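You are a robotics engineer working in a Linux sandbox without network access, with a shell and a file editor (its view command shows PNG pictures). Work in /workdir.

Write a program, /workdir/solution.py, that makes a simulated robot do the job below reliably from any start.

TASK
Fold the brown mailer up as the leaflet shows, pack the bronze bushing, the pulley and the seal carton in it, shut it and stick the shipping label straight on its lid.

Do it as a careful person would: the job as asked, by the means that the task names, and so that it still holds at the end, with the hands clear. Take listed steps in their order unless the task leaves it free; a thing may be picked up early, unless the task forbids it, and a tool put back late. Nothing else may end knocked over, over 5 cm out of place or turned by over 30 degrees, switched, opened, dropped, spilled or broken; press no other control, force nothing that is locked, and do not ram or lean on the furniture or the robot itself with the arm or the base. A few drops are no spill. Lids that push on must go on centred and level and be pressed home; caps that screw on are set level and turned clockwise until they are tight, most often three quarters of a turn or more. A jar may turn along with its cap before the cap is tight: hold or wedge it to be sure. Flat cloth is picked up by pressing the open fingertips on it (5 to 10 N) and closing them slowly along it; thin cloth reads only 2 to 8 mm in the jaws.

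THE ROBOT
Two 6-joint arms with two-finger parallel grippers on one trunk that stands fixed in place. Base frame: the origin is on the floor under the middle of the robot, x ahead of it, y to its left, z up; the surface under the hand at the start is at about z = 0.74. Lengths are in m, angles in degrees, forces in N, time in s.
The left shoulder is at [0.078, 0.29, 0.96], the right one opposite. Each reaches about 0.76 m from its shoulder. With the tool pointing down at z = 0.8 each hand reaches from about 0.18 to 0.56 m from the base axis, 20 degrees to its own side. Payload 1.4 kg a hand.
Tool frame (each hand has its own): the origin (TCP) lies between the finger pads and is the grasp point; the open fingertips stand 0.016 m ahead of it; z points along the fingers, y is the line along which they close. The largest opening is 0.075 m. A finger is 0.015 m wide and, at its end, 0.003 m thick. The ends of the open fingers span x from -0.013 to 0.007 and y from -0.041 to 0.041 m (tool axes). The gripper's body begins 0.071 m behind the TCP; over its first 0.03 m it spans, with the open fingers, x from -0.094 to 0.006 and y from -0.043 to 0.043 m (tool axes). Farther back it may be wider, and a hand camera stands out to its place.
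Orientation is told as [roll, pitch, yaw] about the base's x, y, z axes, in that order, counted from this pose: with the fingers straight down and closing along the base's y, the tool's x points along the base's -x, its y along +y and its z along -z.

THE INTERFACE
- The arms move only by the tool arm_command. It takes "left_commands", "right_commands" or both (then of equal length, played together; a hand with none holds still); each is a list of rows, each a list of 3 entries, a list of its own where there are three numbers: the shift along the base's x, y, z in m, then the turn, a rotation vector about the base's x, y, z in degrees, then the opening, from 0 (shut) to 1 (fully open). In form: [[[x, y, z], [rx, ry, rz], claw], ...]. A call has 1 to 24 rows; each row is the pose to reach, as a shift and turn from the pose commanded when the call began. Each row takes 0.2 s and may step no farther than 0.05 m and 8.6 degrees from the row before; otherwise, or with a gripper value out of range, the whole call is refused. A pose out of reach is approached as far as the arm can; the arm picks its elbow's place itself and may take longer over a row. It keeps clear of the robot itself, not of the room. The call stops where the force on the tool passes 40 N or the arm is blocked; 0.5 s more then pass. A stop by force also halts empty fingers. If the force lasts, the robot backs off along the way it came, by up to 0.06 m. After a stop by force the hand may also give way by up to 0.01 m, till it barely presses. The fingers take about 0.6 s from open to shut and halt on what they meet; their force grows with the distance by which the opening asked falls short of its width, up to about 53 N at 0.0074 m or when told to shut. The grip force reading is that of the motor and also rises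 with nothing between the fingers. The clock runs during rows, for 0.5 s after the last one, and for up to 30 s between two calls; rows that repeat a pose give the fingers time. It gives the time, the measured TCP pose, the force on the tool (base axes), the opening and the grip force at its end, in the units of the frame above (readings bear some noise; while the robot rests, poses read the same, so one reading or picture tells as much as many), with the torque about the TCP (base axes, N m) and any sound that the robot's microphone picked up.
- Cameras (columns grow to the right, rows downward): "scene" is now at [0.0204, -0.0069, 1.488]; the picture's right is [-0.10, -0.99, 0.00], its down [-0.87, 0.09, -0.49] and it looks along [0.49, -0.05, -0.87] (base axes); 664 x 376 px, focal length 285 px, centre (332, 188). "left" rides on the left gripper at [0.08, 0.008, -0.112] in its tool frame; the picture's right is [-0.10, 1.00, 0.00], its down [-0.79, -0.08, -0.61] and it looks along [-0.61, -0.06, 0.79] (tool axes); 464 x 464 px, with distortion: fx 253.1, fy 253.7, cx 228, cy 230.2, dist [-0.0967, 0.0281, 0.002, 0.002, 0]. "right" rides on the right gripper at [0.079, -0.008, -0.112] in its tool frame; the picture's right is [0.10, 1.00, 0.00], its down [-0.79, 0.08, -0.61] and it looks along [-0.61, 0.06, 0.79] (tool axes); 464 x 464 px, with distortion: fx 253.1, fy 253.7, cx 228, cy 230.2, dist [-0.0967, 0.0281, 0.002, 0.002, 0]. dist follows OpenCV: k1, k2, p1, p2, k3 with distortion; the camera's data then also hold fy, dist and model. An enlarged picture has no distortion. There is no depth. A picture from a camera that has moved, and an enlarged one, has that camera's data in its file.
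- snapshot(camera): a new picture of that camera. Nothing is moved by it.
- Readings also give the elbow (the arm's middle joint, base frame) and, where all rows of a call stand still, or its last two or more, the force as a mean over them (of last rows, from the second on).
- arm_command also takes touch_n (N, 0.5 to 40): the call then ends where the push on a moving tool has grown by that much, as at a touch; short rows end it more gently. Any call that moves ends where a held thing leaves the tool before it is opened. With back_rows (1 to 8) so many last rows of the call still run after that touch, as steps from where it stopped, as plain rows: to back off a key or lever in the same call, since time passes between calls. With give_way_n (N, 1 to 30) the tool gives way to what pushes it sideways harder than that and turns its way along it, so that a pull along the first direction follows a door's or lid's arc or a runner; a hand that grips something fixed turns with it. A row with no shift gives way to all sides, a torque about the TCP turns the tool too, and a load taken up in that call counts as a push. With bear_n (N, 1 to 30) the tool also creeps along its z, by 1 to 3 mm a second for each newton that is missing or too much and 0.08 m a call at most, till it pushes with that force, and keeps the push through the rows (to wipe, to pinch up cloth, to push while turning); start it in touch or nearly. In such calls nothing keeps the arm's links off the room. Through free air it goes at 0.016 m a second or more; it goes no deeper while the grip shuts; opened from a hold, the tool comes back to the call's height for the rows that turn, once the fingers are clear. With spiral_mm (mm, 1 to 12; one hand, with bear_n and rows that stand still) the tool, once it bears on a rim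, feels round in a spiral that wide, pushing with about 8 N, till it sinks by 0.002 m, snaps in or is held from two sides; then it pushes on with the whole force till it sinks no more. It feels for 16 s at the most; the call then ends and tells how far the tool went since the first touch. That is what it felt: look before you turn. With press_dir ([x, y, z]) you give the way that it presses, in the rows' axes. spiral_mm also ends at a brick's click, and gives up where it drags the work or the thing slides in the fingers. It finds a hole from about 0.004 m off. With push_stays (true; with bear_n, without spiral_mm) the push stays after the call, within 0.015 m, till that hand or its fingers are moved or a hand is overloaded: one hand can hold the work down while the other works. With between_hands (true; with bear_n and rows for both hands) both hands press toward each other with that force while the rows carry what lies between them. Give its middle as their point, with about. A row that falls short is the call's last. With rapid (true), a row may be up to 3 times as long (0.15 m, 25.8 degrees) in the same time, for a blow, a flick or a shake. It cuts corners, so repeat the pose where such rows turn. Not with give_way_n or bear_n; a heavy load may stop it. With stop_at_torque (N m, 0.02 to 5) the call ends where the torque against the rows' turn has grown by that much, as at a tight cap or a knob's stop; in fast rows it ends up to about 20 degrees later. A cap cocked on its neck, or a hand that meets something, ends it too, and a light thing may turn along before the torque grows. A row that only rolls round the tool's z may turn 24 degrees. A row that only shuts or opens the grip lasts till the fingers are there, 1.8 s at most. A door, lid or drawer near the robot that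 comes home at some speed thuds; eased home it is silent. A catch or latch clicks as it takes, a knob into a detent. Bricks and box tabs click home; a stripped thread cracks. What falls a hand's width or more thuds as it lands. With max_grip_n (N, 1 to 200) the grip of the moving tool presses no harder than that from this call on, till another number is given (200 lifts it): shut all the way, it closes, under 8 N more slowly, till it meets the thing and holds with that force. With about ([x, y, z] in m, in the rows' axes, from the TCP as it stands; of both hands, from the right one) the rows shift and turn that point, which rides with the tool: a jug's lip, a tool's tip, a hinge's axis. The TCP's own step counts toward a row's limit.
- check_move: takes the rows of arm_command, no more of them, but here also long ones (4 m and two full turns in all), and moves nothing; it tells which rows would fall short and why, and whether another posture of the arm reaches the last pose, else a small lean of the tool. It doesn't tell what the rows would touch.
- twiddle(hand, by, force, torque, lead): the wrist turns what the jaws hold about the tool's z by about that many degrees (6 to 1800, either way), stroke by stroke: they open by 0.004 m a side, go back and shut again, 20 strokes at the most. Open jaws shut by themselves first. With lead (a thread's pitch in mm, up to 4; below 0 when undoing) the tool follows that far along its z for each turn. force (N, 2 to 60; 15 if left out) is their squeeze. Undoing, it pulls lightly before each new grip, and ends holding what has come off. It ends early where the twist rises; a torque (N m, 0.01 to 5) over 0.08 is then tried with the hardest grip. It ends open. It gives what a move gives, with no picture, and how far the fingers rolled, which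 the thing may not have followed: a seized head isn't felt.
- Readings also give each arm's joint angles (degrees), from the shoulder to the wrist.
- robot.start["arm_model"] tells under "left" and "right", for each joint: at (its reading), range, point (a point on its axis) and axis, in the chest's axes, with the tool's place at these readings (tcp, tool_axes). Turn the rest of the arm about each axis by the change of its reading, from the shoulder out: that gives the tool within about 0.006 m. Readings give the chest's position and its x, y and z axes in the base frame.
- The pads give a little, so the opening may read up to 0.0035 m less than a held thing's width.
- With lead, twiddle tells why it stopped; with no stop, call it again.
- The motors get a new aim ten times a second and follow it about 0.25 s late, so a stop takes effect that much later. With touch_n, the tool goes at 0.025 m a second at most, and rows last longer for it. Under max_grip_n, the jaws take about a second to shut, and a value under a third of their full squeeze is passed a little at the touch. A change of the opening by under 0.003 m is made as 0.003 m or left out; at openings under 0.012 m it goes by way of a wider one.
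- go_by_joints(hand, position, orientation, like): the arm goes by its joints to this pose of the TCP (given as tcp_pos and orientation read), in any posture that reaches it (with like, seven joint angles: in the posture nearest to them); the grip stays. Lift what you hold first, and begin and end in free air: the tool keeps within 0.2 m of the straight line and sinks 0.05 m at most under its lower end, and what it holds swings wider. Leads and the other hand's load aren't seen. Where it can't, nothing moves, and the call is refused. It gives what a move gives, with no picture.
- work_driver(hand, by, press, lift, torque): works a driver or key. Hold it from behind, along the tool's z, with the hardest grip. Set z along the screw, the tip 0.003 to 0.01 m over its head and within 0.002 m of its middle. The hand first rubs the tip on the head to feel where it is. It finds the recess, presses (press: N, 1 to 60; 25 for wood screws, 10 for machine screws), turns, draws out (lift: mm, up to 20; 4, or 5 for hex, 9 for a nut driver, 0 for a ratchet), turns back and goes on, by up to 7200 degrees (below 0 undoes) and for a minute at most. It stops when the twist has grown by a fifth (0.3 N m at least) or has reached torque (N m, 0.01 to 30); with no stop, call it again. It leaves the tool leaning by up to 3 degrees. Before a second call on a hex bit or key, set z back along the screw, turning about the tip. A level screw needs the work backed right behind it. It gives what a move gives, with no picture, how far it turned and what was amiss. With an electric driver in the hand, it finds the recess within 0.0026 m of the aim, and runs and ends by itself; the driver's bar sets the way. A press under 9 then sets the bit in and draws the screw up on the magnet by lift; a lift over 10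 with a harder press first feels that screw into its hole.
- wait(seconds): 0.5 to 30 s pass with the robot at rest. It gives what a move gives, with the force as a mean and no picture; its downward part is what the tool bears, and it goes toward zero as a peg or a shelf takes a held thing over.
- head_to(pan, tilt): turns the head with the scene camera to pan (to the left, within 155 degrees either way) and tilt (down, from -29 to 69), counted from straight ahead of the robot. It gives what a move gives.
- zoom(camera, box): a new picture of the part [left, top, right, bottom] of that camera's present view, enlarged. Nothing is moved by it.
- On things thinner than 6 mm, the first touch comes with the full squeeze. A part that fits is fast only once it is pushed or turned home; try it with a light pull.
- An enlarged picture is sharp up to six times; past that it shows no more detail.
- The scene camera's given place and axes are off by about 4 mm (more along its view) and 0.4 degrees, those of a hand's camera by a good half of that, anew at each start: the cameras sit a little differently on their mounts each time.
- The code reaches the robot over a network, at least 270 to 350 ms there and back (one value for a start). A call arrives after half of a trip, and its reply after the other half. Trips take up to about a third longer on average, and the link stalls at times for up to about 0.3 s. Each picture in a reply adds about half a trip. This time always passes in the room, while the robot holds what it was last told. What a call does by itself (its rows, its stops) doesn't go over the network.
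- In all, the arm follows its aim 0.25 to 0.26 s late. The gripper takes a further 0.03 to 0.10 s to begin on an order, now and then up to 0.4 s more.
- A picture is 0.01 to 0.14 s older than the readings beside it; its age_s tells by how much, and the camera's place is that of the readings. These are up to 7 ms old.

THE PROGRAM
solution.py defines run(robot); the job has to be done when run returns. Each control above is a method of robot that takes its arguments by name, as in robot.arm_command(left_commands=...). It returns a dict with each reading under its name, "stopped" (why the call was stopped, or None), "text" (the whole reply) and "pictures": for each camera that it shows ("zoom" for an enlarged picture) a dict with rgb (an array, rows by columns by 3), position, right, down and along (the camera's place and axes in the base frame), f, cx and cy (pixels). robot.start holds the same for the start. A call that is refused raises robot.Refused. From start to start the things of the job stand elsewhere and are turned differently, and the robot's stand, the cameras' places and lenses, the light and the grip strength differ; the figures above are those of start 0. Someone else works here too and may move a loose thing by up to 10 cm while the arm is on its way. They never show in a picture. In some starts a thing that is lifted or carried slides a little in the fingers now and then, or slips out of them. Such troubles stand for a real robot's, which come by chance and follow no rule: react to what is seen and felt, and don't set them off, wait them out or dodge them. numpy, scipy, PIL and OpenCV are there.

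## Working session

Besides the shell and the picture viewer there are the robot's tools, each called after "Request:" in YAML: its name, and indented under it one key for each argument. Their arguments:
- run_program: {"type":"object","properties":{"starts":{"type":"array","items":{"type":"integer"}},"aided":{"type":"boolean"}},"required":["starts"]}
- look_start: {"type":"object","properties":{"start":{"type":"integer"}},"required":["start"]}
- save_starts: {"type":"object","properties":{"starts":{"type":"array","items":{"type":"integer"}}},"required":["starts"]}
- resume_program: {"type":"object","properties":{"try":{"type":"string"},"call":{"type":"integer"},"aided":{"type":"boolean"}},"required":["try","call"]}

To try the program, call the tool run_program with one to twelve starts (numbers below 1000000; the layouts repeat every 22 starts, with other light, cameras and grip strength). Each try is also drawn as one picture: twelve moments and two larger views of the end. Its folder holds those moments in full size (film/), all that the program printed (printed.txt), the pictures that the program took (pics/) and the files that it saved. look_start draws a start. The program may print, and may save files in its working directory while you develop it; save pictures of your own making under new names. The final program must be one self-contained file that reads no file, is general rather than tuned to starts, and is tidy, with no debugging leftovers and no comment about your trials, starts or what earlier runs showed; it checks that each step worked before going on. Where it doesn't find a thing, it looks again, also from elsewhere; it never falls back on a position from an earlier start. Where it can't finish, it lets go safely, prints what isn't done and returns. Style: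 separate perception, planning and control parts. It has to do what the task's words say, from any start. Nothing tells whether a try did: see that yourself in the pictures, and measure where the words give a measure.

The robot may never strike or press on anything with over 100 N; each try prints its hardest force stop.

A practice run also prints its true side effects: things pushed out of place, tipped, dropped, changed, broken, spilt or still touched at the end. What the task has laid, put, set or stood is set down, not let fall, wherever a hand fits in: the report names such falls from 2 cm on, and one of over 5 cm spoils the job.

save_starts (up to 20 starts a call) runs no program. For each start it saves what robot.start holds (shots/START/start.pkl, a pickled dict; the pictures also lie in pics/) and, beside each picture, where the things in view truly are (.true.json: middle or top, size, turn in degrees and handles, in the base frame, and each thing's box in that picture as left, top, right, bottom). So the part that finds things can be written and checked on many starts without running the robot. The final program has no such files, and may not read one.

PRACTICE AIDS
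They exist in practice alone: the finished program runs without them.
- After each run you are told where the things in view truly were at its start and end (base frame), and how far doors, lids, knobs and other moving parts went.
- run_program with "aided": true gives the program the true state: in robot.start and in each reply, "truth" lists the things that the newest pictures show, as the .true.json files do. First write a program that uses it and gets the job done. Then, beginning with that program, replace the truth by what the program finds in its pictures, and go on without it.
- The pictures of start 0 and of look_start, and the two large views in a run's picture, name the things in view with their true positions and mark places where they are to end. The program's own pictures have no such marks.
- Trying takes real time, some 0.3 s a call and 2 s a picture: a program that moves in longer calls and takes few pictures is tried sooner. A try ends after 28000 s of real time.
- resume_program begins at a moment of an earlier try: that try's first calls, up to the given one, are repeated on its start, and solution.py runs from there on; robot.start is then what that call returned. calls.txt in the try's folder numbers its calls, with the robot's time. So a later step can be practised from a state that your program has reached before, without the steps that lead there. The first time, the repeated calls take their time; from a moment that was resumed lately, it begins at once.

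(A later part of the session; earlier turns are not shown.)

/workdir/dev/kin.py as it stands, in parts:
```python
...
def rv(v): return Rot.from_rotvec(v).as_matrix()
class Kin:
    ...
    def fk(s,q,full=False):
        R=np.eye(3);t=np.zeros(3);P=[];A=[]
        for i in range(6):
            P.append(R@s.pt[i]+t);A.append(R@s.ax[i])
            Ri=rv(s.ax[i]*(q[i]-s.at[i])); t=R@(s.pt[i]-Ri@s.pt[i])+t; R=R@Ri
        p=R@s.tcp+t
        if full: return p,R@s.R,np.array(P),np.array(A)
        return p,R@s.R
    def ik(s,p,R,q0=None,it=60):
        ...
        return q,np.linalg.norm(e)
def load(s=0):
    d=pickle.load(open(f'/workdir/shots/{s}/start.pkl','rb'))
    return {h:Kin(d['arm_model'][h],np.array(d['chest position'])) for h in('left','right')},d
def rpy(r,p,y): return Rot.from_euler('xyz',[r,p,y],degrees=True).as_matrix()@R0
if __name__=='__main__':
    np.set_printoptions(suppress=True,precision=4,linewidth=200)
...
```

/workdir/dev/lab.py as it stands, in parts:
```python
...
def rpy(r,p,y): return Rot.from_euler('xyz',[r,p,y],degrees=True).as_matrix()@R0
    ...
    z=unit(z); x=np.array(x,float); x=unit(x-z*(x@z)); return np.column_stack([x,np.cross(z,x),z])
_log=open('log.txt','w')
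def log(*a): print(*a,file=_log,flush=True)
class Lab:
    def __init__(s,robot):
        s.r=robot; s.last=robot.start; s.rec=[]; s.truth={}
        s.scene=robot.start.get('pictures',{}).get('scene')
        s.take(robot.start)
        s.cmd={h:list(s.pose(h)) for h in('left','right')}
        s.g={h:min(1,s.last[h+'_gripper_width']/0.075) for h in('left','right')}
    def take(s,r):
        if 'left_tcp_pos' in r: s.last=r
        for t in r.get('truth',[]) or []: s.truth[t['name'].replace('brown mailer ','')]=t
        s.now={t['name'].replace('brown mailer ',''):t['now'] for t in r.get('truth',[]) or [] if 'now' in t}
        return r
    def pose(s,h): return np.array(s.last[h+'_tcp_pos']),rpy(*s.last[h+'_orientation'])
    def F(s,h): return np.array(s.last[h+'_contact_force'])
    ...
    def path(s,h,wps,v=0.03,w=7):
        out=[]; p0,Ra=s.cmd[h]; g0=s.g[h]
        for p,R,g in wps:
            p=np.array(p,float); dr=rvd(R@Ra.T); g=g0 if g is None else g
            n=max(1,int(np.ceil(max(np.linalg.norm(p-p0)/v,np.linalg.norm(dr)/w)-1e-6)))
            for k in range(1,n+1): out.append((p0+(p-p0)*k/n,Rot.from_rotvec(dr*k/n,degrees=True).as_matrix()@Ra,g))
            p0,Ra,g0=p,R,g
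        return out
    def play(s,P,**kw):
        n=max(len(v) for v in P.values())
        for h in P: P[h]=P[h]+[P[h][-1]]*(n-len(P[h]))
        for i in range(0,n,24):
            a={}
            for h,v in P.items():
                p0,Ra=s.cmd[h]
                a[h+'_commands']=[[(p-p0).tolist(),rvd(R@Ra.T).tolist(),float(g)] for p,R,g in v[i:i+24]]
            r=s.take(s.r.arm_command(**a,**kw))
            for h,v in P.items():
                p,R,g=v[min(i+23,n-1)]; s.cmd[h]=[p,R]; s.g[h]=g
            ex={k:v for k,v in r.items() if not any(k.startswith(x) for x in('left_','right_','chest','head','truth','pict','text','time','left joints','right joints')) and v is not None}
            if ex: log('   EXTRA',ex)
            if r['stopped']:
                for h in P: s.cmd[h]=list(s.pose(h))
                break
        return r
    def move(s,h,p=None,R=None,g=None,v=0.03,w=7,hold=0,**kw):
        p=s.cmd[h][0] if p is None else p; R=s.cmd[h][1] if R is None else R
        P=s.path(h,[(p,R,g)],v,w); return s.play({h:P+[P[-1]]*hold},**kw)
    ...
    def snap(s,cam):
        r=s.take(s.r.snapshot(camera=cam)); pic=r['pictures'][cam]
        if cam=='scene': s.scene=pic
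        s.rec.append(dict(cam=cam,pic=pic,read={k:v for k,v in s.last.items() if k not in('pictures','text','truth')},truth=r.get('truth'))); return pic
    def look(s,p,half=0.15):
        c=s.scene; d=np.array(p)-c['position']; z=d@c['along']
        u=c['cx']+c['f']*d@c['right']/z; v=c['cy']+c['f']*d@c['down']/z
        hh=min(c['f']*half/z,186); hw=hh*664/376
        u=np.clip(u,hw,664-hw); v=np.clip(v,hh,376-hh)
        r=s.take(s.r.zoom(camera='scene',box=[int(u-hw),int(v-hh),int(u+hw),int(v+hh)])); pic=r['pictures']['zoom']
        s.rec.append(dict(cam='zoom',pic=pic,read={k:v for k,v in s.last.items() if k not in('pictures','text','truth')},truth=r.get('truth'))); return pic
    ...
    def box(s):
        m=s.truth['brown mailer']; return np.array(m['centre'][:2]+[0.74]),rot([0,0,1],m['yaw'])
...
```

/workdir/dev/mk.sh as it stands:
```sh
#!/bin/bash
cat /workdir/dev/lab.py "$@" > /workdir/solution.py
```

Request:
run_program:
  starts: [8]

```text
start 8: the program ran to its end; ended at 113 s after 83 calls; force stops 0; side effects: none; picture: runs/006_start8/film.png
truly, at the start (base frame, m): brown mailer middle [0.4, 0.042, 0.741], turned -87.0 degrees; bronze bushing middle [0.482, 0.263, 0.749], turned 91.0 degrees; brown mailer inside top [0.404, 0.042, 0.743], turned -87.0 degrees; pulley middle [0.33, 0.369, 0.748], turned -67.0 degrees; seal carton middle [0.436, 0.342, 0.748], turned 1.0 degrees; shipping label middle [0.414, -0.281, 0.815], turned -88.0 degrees; brown mailer left inner wall middle [0.388, 0.235, 0.741], turned to -0.0 degrees (shut 90.0, open 0.0); brown mailer left wall top middle [0.39, 0.201, 0.741], turned to -0.0 degrees (shut 90.0, open 0.0); brown mailer left front ear middle [0.312, 0.149, 0.741],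 turned to -0.0 degrees (shut 90.0, open 0.0); brown mailer left outer wall middle [0.392, 0.166, 0.741], turned to -0.0 degrees (shut 90.0, open 0.0); brown mailer right front ear middle [0.325, -0.076, 0.741], turned to -0.0 degrees (shut 90.0, open 0.0); brown mailer front wall middle [0.317, 0.037, 0.741], turned to 0.0 degrees (shut 90.0, open 0.0); brown mailer right outer wall middle [0.407, -0.083, 0.741], turned to -0.0 degrees (shut 90.0, open 0.0); brown mailer left back ear middle [0.475, 0.159, 0.741], turned to 0.0 degrees (shut 90.0, open 0.0); brown mailer right wall top middle [0.409, -0.118, 0.741], turned to -0.0 degrees (shut 90.0, open 0.0); brown mailer right inner wall middle [0.411, -0.152, 0.741], turned to -0.0 degrees (shut 90.0, open 0.0)
truly, at the end (base frame, m): brown mailer middle [0.401, 0.052, 0.742], turned -89.0 degrees; bronze bushing middle [0.482, 0.263, 0.749], turned 91.0 degrees; brown mailer inside top [0.405, 0.052, 0.743], turned -89.0 degrees; pulley middle [0.33, 0.369, 0.748], turned -67.0 degrees; seal carton middle [0.436, 0.342, 0.748], turned 1.0 degrees; shipping label middle [0.414, -0.281, 0.815], turned -88.0 degrees; brown mailer front wall middle [0.318, 0.051, 0.741], turned to 0.0 degrees (shut 90.0, open 0.0); brown mailer left front ear middle [0.317, 0.164, 0.742], turned to 0.0 degrees (shut 90.0, open 0.0); brown mailer left outer wall middle [0.399, 0.177, 0.742], turned to 0.0 degrees (shut 90.0, open 0.0); brown mailer left wall top middle [0.398, 0.212, 0.742], turned to -0.0 degrees (shut 90.0, open 0.0); brown mailer right front ear middle [0.321, -0.061, 0.742], turned to 0.0 degrees (shut 90.0, open 0.0); brown mailer left inner wall middle [0.398, 0.246, 0.742], turned to -0.0 degrees (shut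 90.0, open 0.0); brown mailer back wall middle [0.484, 0.054, 0.742], turned to -0.0 degrees (shut 90.0, open 0.0); brown mailer left back ear middle [0.48, 0.166, 0.742], turned to 0.0 degrees (shut 90.0, open 0.0); brown mailer right outer wall middle [0.403, -0.073, 0.742], turned to -0.0 degrees (shut 90.0, open 0.0); brown mailer right wall top middle [0.403, -0.107, 0.742], turned to 0.0 degrees (shut 90.0, open 0.0)
truly, parts that move: brown mailer left inner wall turns from 90 (shut) to 0 (open) degrees: -0 at the start, -0 to -0 on the way, -0 at the end; brown mailer left wall top turns from 90 (shut) to 0 (open) degrees: -0 at the start, -0 to -0 on the way, -0 at the end; brown mailer left front ear turns from 90 (shut) to 0 (open) degrees: -0 at the start, -0 to -0 on the way, 0 at the end; brown mailer left outer wall turns from 90 (shut) to 0 (open) degrees: -0 at the start, -0 to -0 on the way, 0 at the end; brown mailer right front ear turns from 90 (shut) to 0 (open) degrees: -0 at the start, -0 to -0 on the way, 0 at the end; brown mailer front wall turns from 90 (shut) to 0 (open) degrees: 0 at the start, 0 to 0 on the way, 0 at the end; brown mailer right outer wall turns from 90 (shut) to 0 (open) degrees: -0 at the start, -0 to -0 on the way, -0 at the end; brown mailer left back ear turns from 90 (shut) to 0 (open) degrees: 0 at the start, 0 to 0 on the way, 0 at the end
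```

```bash
cd /workdir; sed 's/ w 0.0.*//; s/right t//' runs/006_start8/log.txt | cut -c1-150 | awk 'NR<=26 || NR>=43'; cat > dev/mont.py <<'E'
import sys,pickle,cv2,numpy as np,glob
def lastrun(): return sorted(glob.glob('/workdir/runs/*'),key=lambda s:int(s.split('/')[-1].split('_')[0]))[-1]
def mont(ims,cols=2,w=664,out='/workdir/tmp/a.png'):
    ims=[cv2.resize(i,(w,int(i.shape[0]*w/i.shape[1])),interpolation=cv2.INTER_AREA) if i.shape[1]>w else i for i in ims]
    rows=[]
    for k in range(0,len(ims),cols):
        r=ims[k:k+cols]; H=max(i.shape[0] for i in r)
        r=np.hstack([np.pad(i,((0,H-i.shape[0]),(0,0),(0,0))) for i in r]); rows.append(r)
    W=max(r.shape[1] for r in rows)
    cv2.imwrite(out,np.vstack([np.pad(r,((0,0),(0,W-r.shape[1]),(0,0))) for r in rows]))
if __name__=='__main__':
    a=sys.argv[1:]; cols=int(a[0]); w=int(a[1]); run=lastrun()
    if len(a)>3: run=glob.glob('/workdir/runs/%s_*'%a[3])[0]
    fs=sorted(f for f in glob.glob(run+'/pics/*.png') if not f.split('/')[-1].startswith('000'))
    idx=eval('list(np.r_[%s])'%a[2]) if len(a)>2 and a[2]!='all' else range(len(fs))
    ims=[]
    for i in idx:
        if i>=len(fs): continue
        im=cv2.imread(fs[i]); cv2.putText(im,str(i),(5,30),0,1,(0,255,255),2); ims.append(im)
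    print(run,len(fs)); mont(ims,cols,w)
E
python3 dev/mont.py 2 664
```

```text
   EXTRA {'right hand out of reach, approached as far as the arm can': 'row 2 (row 2: joint 4 at its end (1 is at the shoulder); short by 0.018 m and 
0  10.5 p [0.3251 0.0005 1.1448] cmd-p [  38.7 -106.4   79.1] dR [-0.6  1.2  1.1] F [-0.5 -0.9 -1.8]
0  14.7 p [0.3253 0.0047 1.1483] cmd-p [  37.7 -108.7   77.2] dR [-0.6  1.3  1.1] F [-1.   0.3 -1.3]
   EXTRA {'right hand out of reach, approached as far as the arm can': 'row 12 (row 12: joint 6 at its end (1 is at the shoulder); short by 0.007 m an
   EXTRA {'right hand out of reach, approached as far as the arm can': 'row 2 (row 2: joint 6 at its end (1 is at the shoulder); short by 0.022 m and 
-90  19.7 p [0.3057 0.0584 1.1163] cmd-p [  52.2 -154.2  102.9] dR [ -6.1 -22.9  -4.1] F [1.1 1.6 0.1]
-45  25.4 p [0.3214 0.0133 1.1557] cmd-p [  53.7 -150.6  100.1] dR [ -7.5 -22.   -2.7] F [-0.2  1.9 -1.2]
45  32.4 p [0.3204 0.0152 1.1493] cmd-p [  55.4 -151.4  105.8] dR [ -5.6 -23.1  -1. ] F [-1.   1.  -1.5]
90  38.2 p [0.3216 0.0152 1.146 ] cmd-p [  53.9 -153.2  107.7] dR [ -4.8 -23.5  -1.4] F [ 0.5  0.4 -1.7]
  49.5 p [0.3063 0.0945 0.7635] cmd-p [  53.7 -144.5   86.5] dR [ 1.7  0.4 22.7] F [-2.3 -5.   4.6]
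(0, 0, -1)  50.5 p [0.3062 0.0947 0.7633] cmd-p [  53.8 -144.7   84.7] dR [ 1.9  0.2 22.7] F [-3.1 -6.6  5.4]
(0, 0, -1)  51.5 p [0.3062 0.0947 0.7632] cmd-p [  53.8 -144.7   82.8] dR [ 1.9  0.2 22.7] F [-2.2 -5.6  6. ]
(0, 0, -1)  52.5 p [0.3062 0.0947 0.7631] cmd-p [  53.8 -144.7   80.9] dR [ 1.9  0.2 22.7] F [-2.9 -5.5  6.7]
(0, 0, -1)  53.5 p [0.3062 0.0947 0.763 ] cmd-p [  53.8 -144.7   79. ] dR [ 1.9  0.2 22.7] F [-2.5 -4.6  7.5]
(0, 0, -1)  54.5 p [0.306  0.0947 0.7631] cmd-p [  54.  -144.7   76.9] dR [ 1.9  0.2 22.7] F [-1.9 -5.9  8.6]
(0, 0, -1)  55.5 p [0.306  0.0947 0.763 ] cmd-p [  54.  -144.7   75. ] dR [ 1.9  0.2 22.7] F [-2.5 -5.7  8.5]
(0, 0, 1)  56.5 p [0.306  0.0947 0.7631] cmd-p [  54.  -144.7   76.9] dR [ 1.9  0.2 22.7] F [-1.9 -5.4  8.8]
(0, 0, 1)  57.5 p [0.306  0.0947 0.7632] cmd-p [  54.  -144.7   78.8] dR [ 1.9  0.2 22.7] F [-1.3 -3.8  8.1]
(0, 0, 1)  58.5 p [0.3061 0.0947 0.7633] cmd-p [  53.9 -144.7   80.7] dR [ 1.9  0.2 22.7] F [-1.4 -5.5  6.9]
(0, 0, 1)  59.5 p [0.3061 0.0946 0.7634] cmd-p [  53.9 -144.6   82.6] dR [ 2.   0.2 22.7] F [-1.7 -4.6  7.1]
(0, 0, 1)  60.5 p [0.3062 0.0946 0.7635] cmd-p [  53.8 -144.6   84.5] dR [ 2.   0.2 22.7] F [-2.2 -3.7  5.8]
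(0, 0, 1)  61.5 p [0.3062 0.0946 0.7636] cmd-p [  53.8 -144.6   86.4] dR [ 2.   0.2 22.7] F [-1.3 -4.3  5.6]
(1, 0, 0)  62.5 p [0.3063 0.0945 0.7636] cmd-p [  55.7 -144.5   86.4] dR [ 2.   0.2 22.7] F [-2.6 -5.7  4.7]
(1, 0, 0)  63.5 p [0.3064 0.0945 0.7635] cmd-p [  57.6 -144.5   86.5] dR [ 2.1  0.2 22.7] F [-3.  -7.   4.7]
(1, 0, 0)  64.5 p [0.3068 0.0949 0.7636] cmd-p [  59.2 -144.9   86.4] dR [ 2.3  0.1 22.8] F [-3.3 -5.9  3.7]
(1, 0, 0)  65.5 p [0.3079 0.0949 0.7634] cmd-p [  60.1 -144.9   86.6] dR [ 2.4  0.  22.9] F [-3.7 -5.8  4.6]
(0, -1, 0)  82.6 p [0.3079 0.1069 0.7639] cmd-p [  52.1 -150.9   86.1] dR [ 1.3  0.4 22.9] F [3.5 2.  7.7]
(0, -1, 0)  83.6 p [0.3079 0.1067 0.7638] cmd-p [  52.1 -152.7   86.2] dR [ 0.9  0.4 22.9] F [2.9 2.5 7.8]
(0, -1, 0)  84.6 p [0.3081 0.1064 0.7638] cmd-p [  51.9 -154.4   86.2] dR [ 0.6  0.6 22.9] F [4.3 2.  7.6]
(0, -1, 0)  85.6 p [0.308  0.1061 0.7638] cmd-p [  52.  -156.1   86.2] dR [ 0.3  0.8 22.9] F [3.6 3.1 7.2]
wait  89.4 p [0.3079 0.1061 0.7638] cmd-p [  52.1 -156.1   86.2] dR [ 0.1  0.7 23. ] F [2.3 2.9 6.5]
  90.8 p [0.3077 0.1069 0.7602] cmd-p [  52.3 -156.9   19.8] dR [ 0.2 -1.7 22.9] F [-2.3 -7.9 27.6]
   EXTRA {'stopped': "stopped in row 3 (right hand): the force on the tool changed by as much as was asked; the commanded pose now lies on the row's l
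touch  92.2 p [0.309  0.1061 0.7642] cmd-p [0. 0. 0.] dR [0. 0. 0.] F [ 0.7 -0.7  1.8]
wait  94.0 p [0.309  0.1061 0.7643] cmd-p [ 0.   0.  -0.1] dR [0. 0. 0.] F [0.9 0.7 3.2]
zero  95.0 p [0.309  0.1061 0.7643] cmd-p [ 0.   0.  -0.1] dR [0. 0. 0.] F [1.4 0.7 2. ]
(0, 0, -1)  96.8 p [0.3089 0.1061 0.7642] cmd-p [ 0.1  0.  -2. ] dR [0. 0. 0.] F [ 1.5 -0.4  2.7]
(0, 0, -1)  97.8 p [0.3089 0.1061 0.7641] cmd-p [ 0.1  0.  -3.9] dR [0.  0.1 0. ] F [ 0.7 -0.1  2.1]
(0, 0, -1)  98.8 p [0.3089 0.1062 0.764 ] cmd-p [ 0.1 -0.1 -5.8] dR [0.  0.1 0. ] F [-0.1 -0.1  3.6]
(0, 0, -1)  99.8 p [0.3089 0.1061 0.7639] cmd-p [ 0.1  0.  -7.7] dR [0.  0.1 0. ] F [2.4 1.3 3.5]
(0, 0, -1)  100.8 p [0.3089 0.1061 0.7638] cmd-p [ 0.1  0.  -9.6] dR [0.  0.1 0. ] F [2.8 0.8 4. ]
(0, 0, 1)  101.8 p [0.3089 0.1062 0.7639] cmd-p [ 0.1 -0.1 -7.7] dR [0.  0.1 0. ] F [0.6 0.2 4.2]
(0, 0, 1)  102.8 p [0.3089 0.1062 0.764 ] cmd-p [ 0.1 -0.1 -5.8] dR [0.  0.1 0. ] F [-0.1 -0.9  3.8]
(0, 0, 1)  103.8 p [0.3089 0.1061 0.7641] cmd-p [ 0.1  0.  -3.9] dR [0.  0.1 0. ] F [ 0.3 -1.1  2. ]
(0, 0, 1)  104.8 p [0.3089 0.1061 0.7642] cmd-p [ 0.1  0.  -2. ] dR [0.  0.1 0. ] F [ 0.7 -1.4  2.7]
(0, 0, 1)  105.8 p [0.309  0.1061 0.7643] cmd-p [ 0.   0.  -0.1] dR [0.  0.1 0. ] F [ 0.7 -1.6  2.2]
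(0, 0, 1)  106.8 p [0.309  0.106  0.7644] cmd-p [0.  0.1 1.8] dR [0.  0.1 0. ] F [0.3 0.2 1. ]
(0, 0, 1)  107.7 p [0.3089 0.1059 0.7646] cmd-p [0.1 0.2 3.6] dR [0.  0.1 0. ] F [ 0.6 -0.6  1.3]
(0, 0, 1)  108.7 p [0.3089 0.1058 0.7647] cmd-p [0.1 0.3 5.5] dR [ 0.1  0.1 -0. ] F [ 1.1 -0.1  0.1]
(0, 0, 1)  109.7 p [0.309  0.1056 0.7651] cmd-p [0.  0.5 7.1] dR [ 0.1  0.1 -0. ] F [ 1.1 -0.1 -0.5]
(0, 0, 1)  110.7 p [0.3089 0.1055 0.7652] cmd-p [0.1 0.6 9. ] dR [ 0.1  0.1 -0. ] F [0.5 0.7 0.1]
(0, 0, 1)  111.7 p [0.3081 0.1047 0.7653] cmd-p [ 0.9  1.4 10.9] dR [ 0.3 -0.1 -0. ] F [ 0.9  1.1 -0.4]
(0, 0, 1)  112.7 p [0.3072 0.1036 0.7655] cmd-p [ 1.8  2.5 12.7] dR [ 0.6 -0.4 -0. ] F [ 0.5  0.1 -1. ]
/workdir/runs/006_start8 8
```

View /workdir/tmp/a.png

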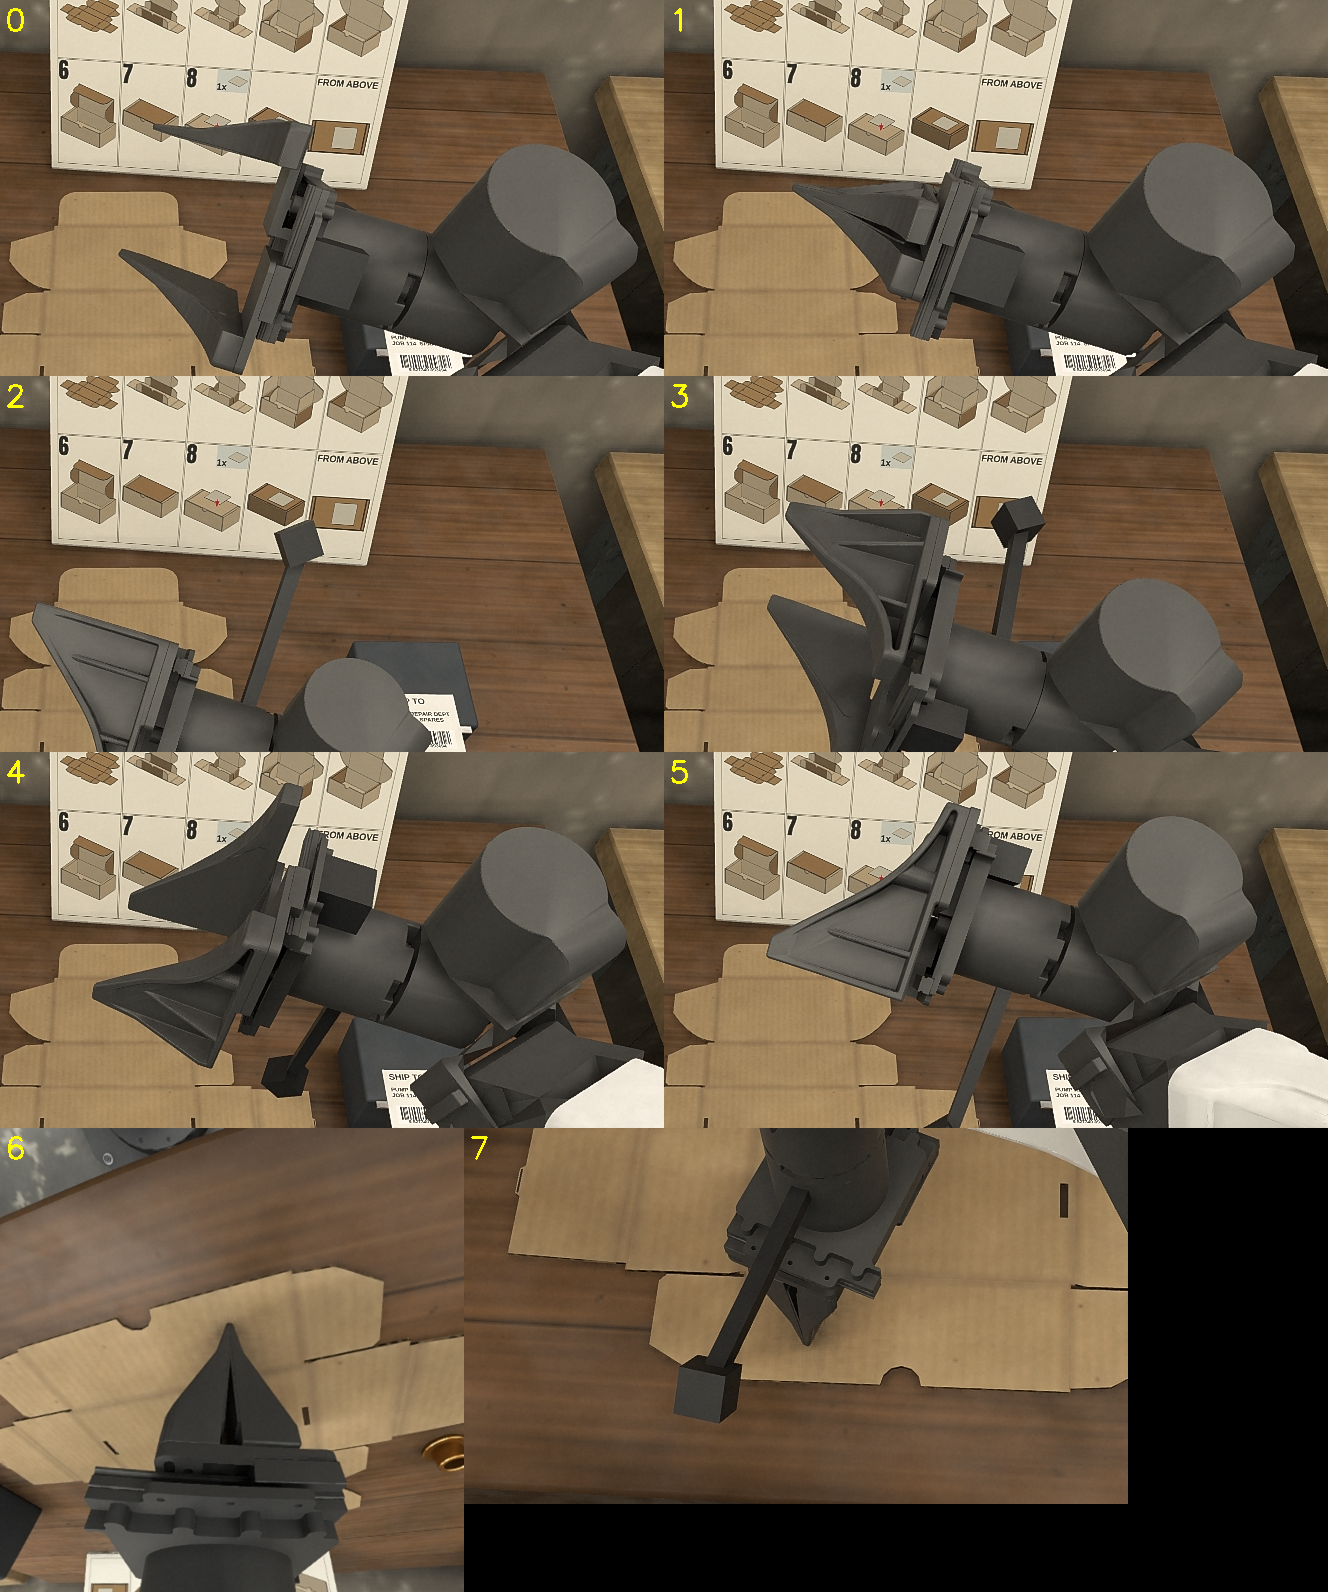

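```bash
cd /workdir && grep EXTRA runs/006_start8/log.txt | sed -n '1p;$p'; python3 - <<'E'
import re
s=open('dev/lab.py').read()
s=s.replace("            if r['stopped']:\n","            if r['stopped'] or any('reach' in k for k in r):\n")
k=open('dev/kin.py').read()
kin=k[k.index('def rv('):k.index('def load')]
s=s.replace("class Lab:",kin+"class Lab:")
s=s.replace("        s.take(robot.start)\n","        s.take(robot.start)\n        s.K={h:Kin(ARM[h]) for h in('left','right')}\n")
import pickle
d=pickle.load(open('shots/0/start.pkl','rb'))
s=s.replace("_log=open","ARM="+repr(d['arm_model'])+"\n_log=open")
open('dev/lab.py','w').write(s)
E
cat > dev/e2.py <<'E'
def exp(L):
    L.play({'left':L.path('left',[([0.2,0.5,1.0],rpy(0,0,30),0)]),'right':L.path('right',[([0.2,-0.5,1.0],rpy(0,0,-30),0)])})
    c,B=L.box()
    L.snap('scene'); L.look(c+B@[0,0.08,0],0.2)
    for x,y in((-0.11,-0.04),(0.11,-0.04),(-0.11,0.08),(0.11,0.08),(-0.05,0.2),(0.05,0.2)): L.look(c+B@[x,y,0],0.085)
    rng=np.random.default_rng(0); D=[]
    h='right'; K=L.K[h]
    L.move(h,[0.33,-0.1,0.9],rpy(0,0,0))
    def rec(tag):
        qc,e=K.ik(*L.cmd[h],np.radians(L.q(h))); D.append((tag,np.degrees(qc),L.q(h),L.F(h)))
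        log(tag,np.round(np.degrees(qc)-L.q(h),1),np.round(1000*(L.cmd[h][0]-L.pose(h)[0]),1),L.F(h))
    rec('start')
    for j in range(6):
        q0,_=K.ik(*L.cmd[h],np.radians(L.q(h)))
        for a in (3,6,5,4,3,2,0,-6,0):
            q=q0.copy(); q[j]+=np.radians(a); L.move(h,*K.fk(q)); rec(f'j{j+1} {a}')
    L.take(L.r.wait(seconds=10)); rec('wait')
    n=0
    while n<16:
        p=np.array([rng.uniform(0.3,0.45),rng.uniform(-0.12,0.1),rng.uniform(0.8,0.9)]); R=rpy(rng.uniform(-25,35),rng.uniform(-45,5),rng.uniform(-60,90))
        P=L.path(h,[(p,R,0)]); q=np.radians(L.q(h)); ok=True
        for pp,RR,g in P:
            q,e=K.ik(pp,RR,q); ok&=e<2e-4 and np.all(q>K.rng[:,0]+0.1) and np.all(q<K.rng[:,1]-0.1)
        if not ok: continue
        L.play({h:P}); rec('rnd'); L.snap(h); n+=1
    pickle.dump(D,open('D.pkl','wb'))
E
dev/mk.sh dev/e2.py
```

```text
   EXTRA {'right hand out of reach, approached as far as the arm can': 'row 2 (row 2: joint 4 at its end (1 is at the shoulder); short by 0.018 m and 0.0 degrees)'}
   EXTRA {'stopped': "stopped in row 3 (right hand): the force on the tool changed by as much as was asked; the commanded pose now lies on the row's line, as far along as the tool got", 'stopped in row 3 (right hand)': "the force on the tool changed by as much as was asked; the commanded pose now lies on the row's line, as far along as the tool got"}
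```

Request:
run_program:
  starts: [8]
  aided: true

```text
start 8: the program ran to its end; ended at 129 s after 97 calls; force stops 0; side effects: none; picture: runs/007_start8/film.png
truly, at the start (base frame, m): brown mailer middle [0.4, 0.042, 0.741], turned -87.0 degrees; bronze bushing middle [0.482, 0.263, 0.749], turned 91.0 degrees; brown mailer inside top [0.404, 0.042, 0.743], turned -87.0 degrees; pulley middle [0.33, 0.369, 0.748], turned -67.0 degrees; seal carton middle [0.436, 0.342, 0.748], turned 1.0 degrees; shipping label middle [0.414, -0.281, 0.815], turned -88.0 degrees; brown mailer left inner wall middle [0.388, 0.235, 0.741], turned to -0.0 degrees (shut 90.0, open 0.0); brown mailer left wall top middle [0.39, 0.201, 0.741], turned to -0.0 degrees (shut 90.0, open 0.0); brown mailer left front ear middle [0.312, 0.149, 0.741], turned to -0.0 degrees (shut 90.0, open 0.0); brown mailer left outer wall middle [0.392, 0.166, 0.741], turned to -0.0 degrees (shut 90.0, open 0.0); brown mailer right front ear middle [0.325, -0.076, 0.741], turned to -0.0 degrees (shut 90.0, open 0.0); brown mailer front wall middle [0.317, 0.037, 0.741], turned to 0.0 degrees (shut 90.0, open 0.0); brown mailer right outer wall middle [0.407, -0.083, 0.741], turned to -0.0 degrees (shut 90.0, open 0.0); brown mailer left back ear middle [0.475, 0.159, 0.741], turned to 0.0 degrees (shut 90.0, open 0.0); brown mailer right wall top middle [0.409, -0.118, 0.741], turned to -0.0 degrees (shut 90.0, open 0.0); brown mailer right inner wall middle [0.411, -0.152, 0.741], turned to -0.0 degrees (shut 90.0, open 0.0)
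truly, at the end (base frame, m): brown mailer middle [0.4, 0.042, 0.741], turned -87.0 degrees; bronze bushing middle [0.482, 0.263, 0.749], turned 91.0 degrees; brown mailer inside top [0.404, 0.042, 0.743], turned -87.0 degrees; pulley middle [0.33, 0.369, 0.748], turned -67.0 degrees; seal carton middle [0.436, 0.342, 0.748], turned 1.0 degrees; brown mailer back wall middle [0.483, 0.046, 0.741], turned to -0.0 degrees (shut 90.0, open 0.0); brown mailer left outer wall middle [0.392, 0.166, 0.741], turned to -0.0 degrees (shut 90.0, open 0.0); brown mailer left back ear middle [0.475, 0.159, 0.741], turned to 0.0 degrees (shut 90.0, open 0.0); brown mailer front wall middle [0.317, 0.037, 0.741], turned to 0.0 degrees (shut 90.0, open 0.0); brown mailer left wall top middle [0.39, 0.201, 0.741], turned to -0.0 degrees (shut 90.0, open 0.0); brown mailer left front ear middle [0.312, 0.149, 0.741], turned to -0.0 degrees (shut 90.0, open 0.0); brown mailer lid middle [0.564, 0.051, 0.741], turned to -0.0 degrees (shut 90.0, open 0.0); brown mailer left inner wall middle [0.388, 0.235, 0.741], turned to -0.0 degrees (shut 90.0, open 0.0); brown mailer left lid wing middle [0.558, 0.156, 0.741], turned to 0.0 degrees (shut 90.0, open 0.0); brown mailer right back ear middle [0.488, -0.066, 0.741], turned to 0.0 degrees (shut 90.0, open 0.0); brown mailer right outer wall middle [0.407, -0.083, 0.741], turned to -0.0 degrees (shut 90.0, open 0.0)
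truly, parts that move: brown mailer left inner wall turns from 90 (shut) to 0 (open) degrees: -0 at the start, -0 to -0 on the way, -0 at the end; brown mailer left wall top turns from 90 (shut) to 0 (open) degrees: -0 at the start, -0 to -0 on the way, -0 at the end; brown mailer left front ear turns from 90 (shut) to 0 (open) degrees: -0 at the start, -0 to -0 on the way, -0 at the end; brown mailer left outer wall turns from 90 (shut) to 0 (open) degrees: -0 at the start, -0 to -0 on the way, -0 at the end; brown mailer right front ear turns from 90 (shut) to 0 (open) degrees: -0 at the start, -0 to -0 on the way, -0 at the end; brown mailer front wall turns from 90 (shut) to 0 (open) degrees: 0 at the start, 0 to 0 on the way, 0 at the end; brown mailer right outer wall turns from 90 (shut) to 0 (open) degrees: -0 at the start, -0 to -0 on the way, -0 at the end; brown mailer left back ear turns from 90 (shut) to 0 (open) degrees: 0 at the start, 0 to 0 on the way, 0 at the end
```

```bash
cd /workdir; sed 's/  */ /g' runs/007_start8/log.txt | cut -c1-110; cat > dev/rect.py <<'E'
import pickle,numpy as np,cv2
rec=pickle.load(open('/workdir/runs/007_start8/rec.pkl','rb'))
def proj(c,P):
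    d=P-c['position']; z=d@c['along']; x=d@c['right']/z; y=d@c['down']/z
    return np.stack([c['cx']+c['f']*x,c['cy']+c['f']*y],-1)
a=np.radians(-87); B=np.array([[np.cos(a),-np.sin(a),0],[np.sin(a),np.cos(a),0],[0,0,1]]); c0=np.array([0.4,0.042,0.743])
S=3000
xs=np.arange(-0.24,0.24,1/S); ys=np.arange(0.28,-0.13,-1/S); X,Y=np.meshgrid(xs,ys)
P=np.stack([X,Y,0*X],-1)@B.T+c0
out=np.zeros(X.shape+(3,),np.uint8)
for r in rec[1:8]:
    uv=proj(r['pic'],P).astype(np.float32); im=cv2.remap(r['pic']['rgb'][:,:,::-1].copy(),uv[...,0],uv[...,1],cv2.INTER_CUBIC)
    m=(uv[...,0]>2)&(uv[...,0]<661)&(uv[...,1]>2)&(uv[...,1]<373); out[m]=im[m]
cv2.imwrite('/workdir/tmp/rect.png',out)
E
python3 dev/rect.py
```

```text
start [ 0.1 0.5 -0.4 0.1 0.4 0.5] [ 1.4 0.7 -1.2] [-3.1 -1.8 -0.3]
j1 3 [ 0.3 0.6 -0.5 0.2 0.3 0.4] [ 0.4 1.3 -1.6] [-1.5 0.2 0.3]
j1 6 [ 0.1 0.6 -0.5 0.2 0.2 0.3] [ 0.9 0.8 -1.7] [-1. -1.2 0.6]
j1 5 [-0.5 0.6 -0.5 0.2 0.2 0.3] [ 3.3 -2. -1.8] [-1.8 -1. -0.1]
j1 4 [-0.4 0.6 -0.4 0.2 0.2 0.3] [ 2.8 -1.4 -1.7] [-2.3 -0.8 -1.6]
j1 3 [-0.4 0.5 -0.4 0.2 0.1 0.2] [ 2.5 -1.3 -1.5] [-1.6 -1.4 -0.2]
j1 2 [-0.4 0.5 -0.4 0.1 0.1 0.2] [ 2.7 -1.3 -1.4] [-1.9 0.8 -0.9]
j1 0 [-0. 0.5 -0.4 0.2 0.1 0.2] [ 1.2 0.2 -1.2] [-2. -0.3 0.1]
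j1 -6 [-0. 0.4 -0.4 0.2 -0. 0.2] [ 0.8 0.4 -0.8] [ 0.3 -0.5 0.8]
j1 0 [ 0.3 0.5 -0.4 0.2 0.1 0.2] [ 0.1 1.7 -1.3] [-0.5 -0.1 0.3]
j2 3 [ 0.2 1.1 -0.4 0.1 0.1 0.2] [-0.2 1. -4.9] [-0.9 -0.4 0.5]
j2 6 [ 0.1 1. -0.4 -0. 0.1 0.2] [ 0.4 1. -4. ] [-1.1 -1.2 0. ]
j2 5 [ 0.1 0. -0.4 -0. 0.1 0.2] [1.7 1.8 1.1] [ 0.7 0.2 -0.5]
j2 4 [ 0.2 -1. -0.4 -0.1 0.1 0.2] [2.9 2.6 6.2] [-0.1 -1.5 -0.9]
j2 3 [ 0.2 -1.5 -0.4 -0. 0.1 0.2] [3.2 2.9 9. ] [ 1.8 0.5 -1. ]
j2 2 [ 0.2 -1.5 -0.4 -0. 0.1 0.2] [2.8 3.1 8.7] [ 2.2 0.7 -1.5]
j2 0 [ 0.2 -1.4 -0.3 0.1 0.1 0.2] [2.3 2.5 8.5] [ 1.4 0.6 -0.2]
j2 -6 [ 0.3 -1.4 -0.3 0.2 0.1 0.2] [0.5 1.7 8.9] [ 0.1 -1.6 -0.6]
j2 0 [ 0.2 0.9 -0.3 0.2 0.1 0.2] [-0.3 0.8 -3.4] [-0.8 -1.3 -0.7]
j3 3 [ 0.1 0.8 0.9 -0. 0.1 0.2] [-5.2 -2.6 -7.5] [-0.5 -0.5 1.4]
j3 6 [ 0.2 0.8 0.5 -0.1 0.1 0.3] [-3.2 -1. -5.9] [0.2 0.7 1.6]
j3 5 [ 0.1 0.8 -0.6 -0.1 0.1 0.3] [ 2. 2.1 -2.5] [-1.5 -1.2 -0.1]
j3 4 [ 0.1 0.8 -1. -0. 0.1 0.3] [ 3.8 3. -1.2] [-2. -0.5 0. ]
j3 3 [ 0.2 0.8 -0.9 -0.1 0.1 0.3] [ 2.9 2.9 -1.5] [-2.4 -0.9 1. ]
j3 2 [ 0.1 0.8 -1.1 -0.1 0.1 0.2] [ 3.8 3.3 -0.7] [-2.3 -0.6 -0.8]
j3 0 [ 0.2 0.8 -1.1 0. 0.1 0.2] [ 3.2 3.2 -0.7] [-1.8 -0.9 -0.2]
j3 -6 [ 0.2 0.8 -1. 0.1 0.1 0.2] [ 2.4 2.8 -1. ] [-2.6 -1.5 -1.9]
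j3 0 [0.1 0.8 0.5 0.1 0.1 0.2] [-3.2 -1.3 -6.3] [-0.1 -0.2 1.2]
j4 3 [0.2 0.8 0.2 1. 0.1 0.3] [-5.9 -2.6 -4.5] [-0.1 0.5 0.9]
j4 6 [0.2 0.8 0.2 0.8 0.1 0.3] [-5. -2. -4.1] [-0.4 -0.9 0.2]
j4 5 [ 0.1 0.8 0.2 -0.5 0. 0.3] [-0.1 0.8 -5.3] [-0.4 -0.1 1.5]
j4 4 [ 0.1 0.8 0.2 -0.6 0. 0.3] [ 0.1 1. -5.4] [-0.2 0.1 0.9]
j4 3 [ 0.1 0.8 0.2 -0.6 0.1 0.3] [ 0. 0.8 -5.3] [-0.9 -0.4 0.5]
j4 2 [ 0.1 0.7 0.2 -0.8 0.1 0.3] [ 0.8 1.6 -5.5] [-1.4 -0.1 0.7]
j4 0 [ 0.1 0.7 0.2 -0.8 0.1 0.2] [ 0.9 1.2 -5.4] [-0.6 -1.3 0.8]
j4 -6 [ 0.2 0.7 0.2 -1.6 0.1 0.1] [ 3.9 3. -5.8] [-0.5 -0.2 0.6]
j4 0 [0.2 0.7 0.2 1. 0.1 0.2] [-5.8 -2.4 -4.3] [-1.8 -1.8 0.4]
j5 3 [0.2 0.7 0.2 0.1 1.1 0.2] [-0.9 -2.9 -5.2] [-1.9 -1.8 -0.5]
j5 6 [0.2 0.7 0.2 0.2 0.7 0.2] [-1.7 -2.2 -4.8] [-2.3 -0.3 0.3]
j5 5 [ 0.2 0.7 0.2 0.2 -0.3 0.2] [-3.5 0.5 -4.7] [ 0.2 -0.6 0.7]
j5 4 [ 0.1 0.7 0.2 0.2 -0.7 0.2] [-3.6 1.1 -4.7] [-1.4 -1.1 0.6]
j5 3 [ 0.2 0.7 0.2 0.2 -0.6 0.2] [-3.7 1.1 -4.4] [-0.2 -0.9 0.1]
j5 2 [ 0.1 0.7 0.2 0.1 -0.8 0.2] [-3.7 1.4 -4.5] [-0.3 -1. 0.4]
j5 0 [ 0.1 0.7 0.2 0.1 -1. 0.2] [-3.8 1.6 -4.2] [-2. -0.6 0.1]
j5 -6 [ 0.1 0.7 0.2 -0. -1.6 0.2] [-4.5 3.3 -3.6] [-1.1 -2.2 -0.3]
j5 0 [0.1 0.7 0.2 0.1 1.3 0.2] [-0.3 -3.7 -5.3] [-0.8 -0.1 1. ]
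j6 3 [0.1 0.7 0.2 0.1 0.3 0.9] [-1.7 -1.1 -4.6] [ 1.6 -0.1 0.8]
j6 6 [0.2 0.7 0.2 0.1 0.2 0.9] [-1.8 -0.2 -4.2] [ 0.1 -0.6 1.3]
j6 5 [ 0.2 0.7 -0.2 0.2 0.2 -0.3] [-1. -0.4 -3.2] [-0.3 -0.1 0.4]
j6 4 [ 0.1 0.7 -0.2 0.1 0.2 -0.5] [-0.8 -0.6 -3.2] [ 0.4 -0.1 1. ]
j6 3 [ 0.1 0.7 -0.2 0.1 0.2 -0.5] [-0.4 -0.7 -3.1] [-1. -1.2 1. ]
j6 2 [ 0.1 0.7 -0.2 0.1 0.2 -0.4] [-0.4 -0.4 -3. ] [-0.9 -0.1 -0.2]
j6 0 [ 0.1 0.6 -0.2 0.1 0.2 -0.8] [-0.2 -0.8 -3. ] [-0.5 -0.9 -1.1]
j6 -6 [ 0.1 0.6 -0.2 0.1 0.2 -1.3] [-0.3 -1.1 -2.9] [-0.3 -0.8 0.8]
j6 0 [ 0.2 0.6 -0.2 0.1 0.2 1.5] [-0.4 1.5 -2.9] [-1. -0.6 0.6]
wait [ 0.1 0.6 -0.2 0.1 0.2 0.5] [-0.2 -0. -2.7] [-1.6 0.1 0. ]
rnd [ 0.3 0.9 0.7 -1.8 0.8 -1.9] [ 1.3 0.2 -6.5] [ 0.7 -0.3 1.9]
rnd [ 0.4 -1.6 0.8 -1.2 0.8 2.2] [ 2.8 3.4 11.7] [ 3.4 1.9 -1. ]
rnd [-0.4 1.3 -0.7 0.6 1. -1.7] [ 2.7 -6.4 -4.7] [-3.9 -3.4 -0.8]
rnd [ 0.2 -1.1 0.4 -1.7 1.1 0.5] [6.2 4.7 6. ] [ 2. 2.1 -0.5]
rnd [-0.1 1.5 -1.4 2.2 -2.5 -1.4] [-5.1 2.1 -1.1] [-3.5 -2.1 -0.3]
rnd [ 0.4 -1. 0.5 -1.4 1.7 1.8] [5.3 2.9 5.9] [ 2.6 1.5 -1. ]
rnd [ 0.3 1.5 -0.4 4.8 1.4 1.5] [-11.9 -15.3 -11.1] [-2.7 -3.6 -0.4]
rnd [ 0. -0.4 0.3 -0.9 -2.2 -2. ] [-0.7 4.3 4.2] [ 1.9 -0.1 0.6]
rnd [ 0.7 1. -1. 2.2 1.8 2.7] [-0.4 -1.9 -1.8] [-1.4 -2.5 0. ]
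rnd [-0.3 1.1 -1. 1.3 -1.2 -1.9] [-1.7 -0.4 -3.8] [-2.2 -0.9 0.6]
rnd [ 0.1 1.6 -0.7 2. 1.7 -0.9] [-0.1 -9.7 -9.6] [-2.6 -3. -0.6]
rnd [-0.1 1.4 -0.6 2.1 -1.7 -1.6] [-7.5 -4.4 -9.8] [-2.6 -3.8 -0.5]
rnd [ 0.1 -1.7 0.7 -0.6 -0.9 1.2] [-1.6 4.9 10.9] [4.4 2.5 0.6]
rnd [ 0.5 -1.6 0.9 -3.4 -1.7 1.3] [ 0.5 11.3 13.6] [ 3.1 1.1 -0.3]
rnd [ 0.4 1.4 -1.2 2.4 1.6 2.4] [-0.8 -3. -8.1] [-2.3 -3. 0.4]
rnd [-0.3 2.1 -2.4 2.5 -0.8 -2. ] [-0.8 -3.3 -7.6] [-4.6 -4.2 -0.4]
```

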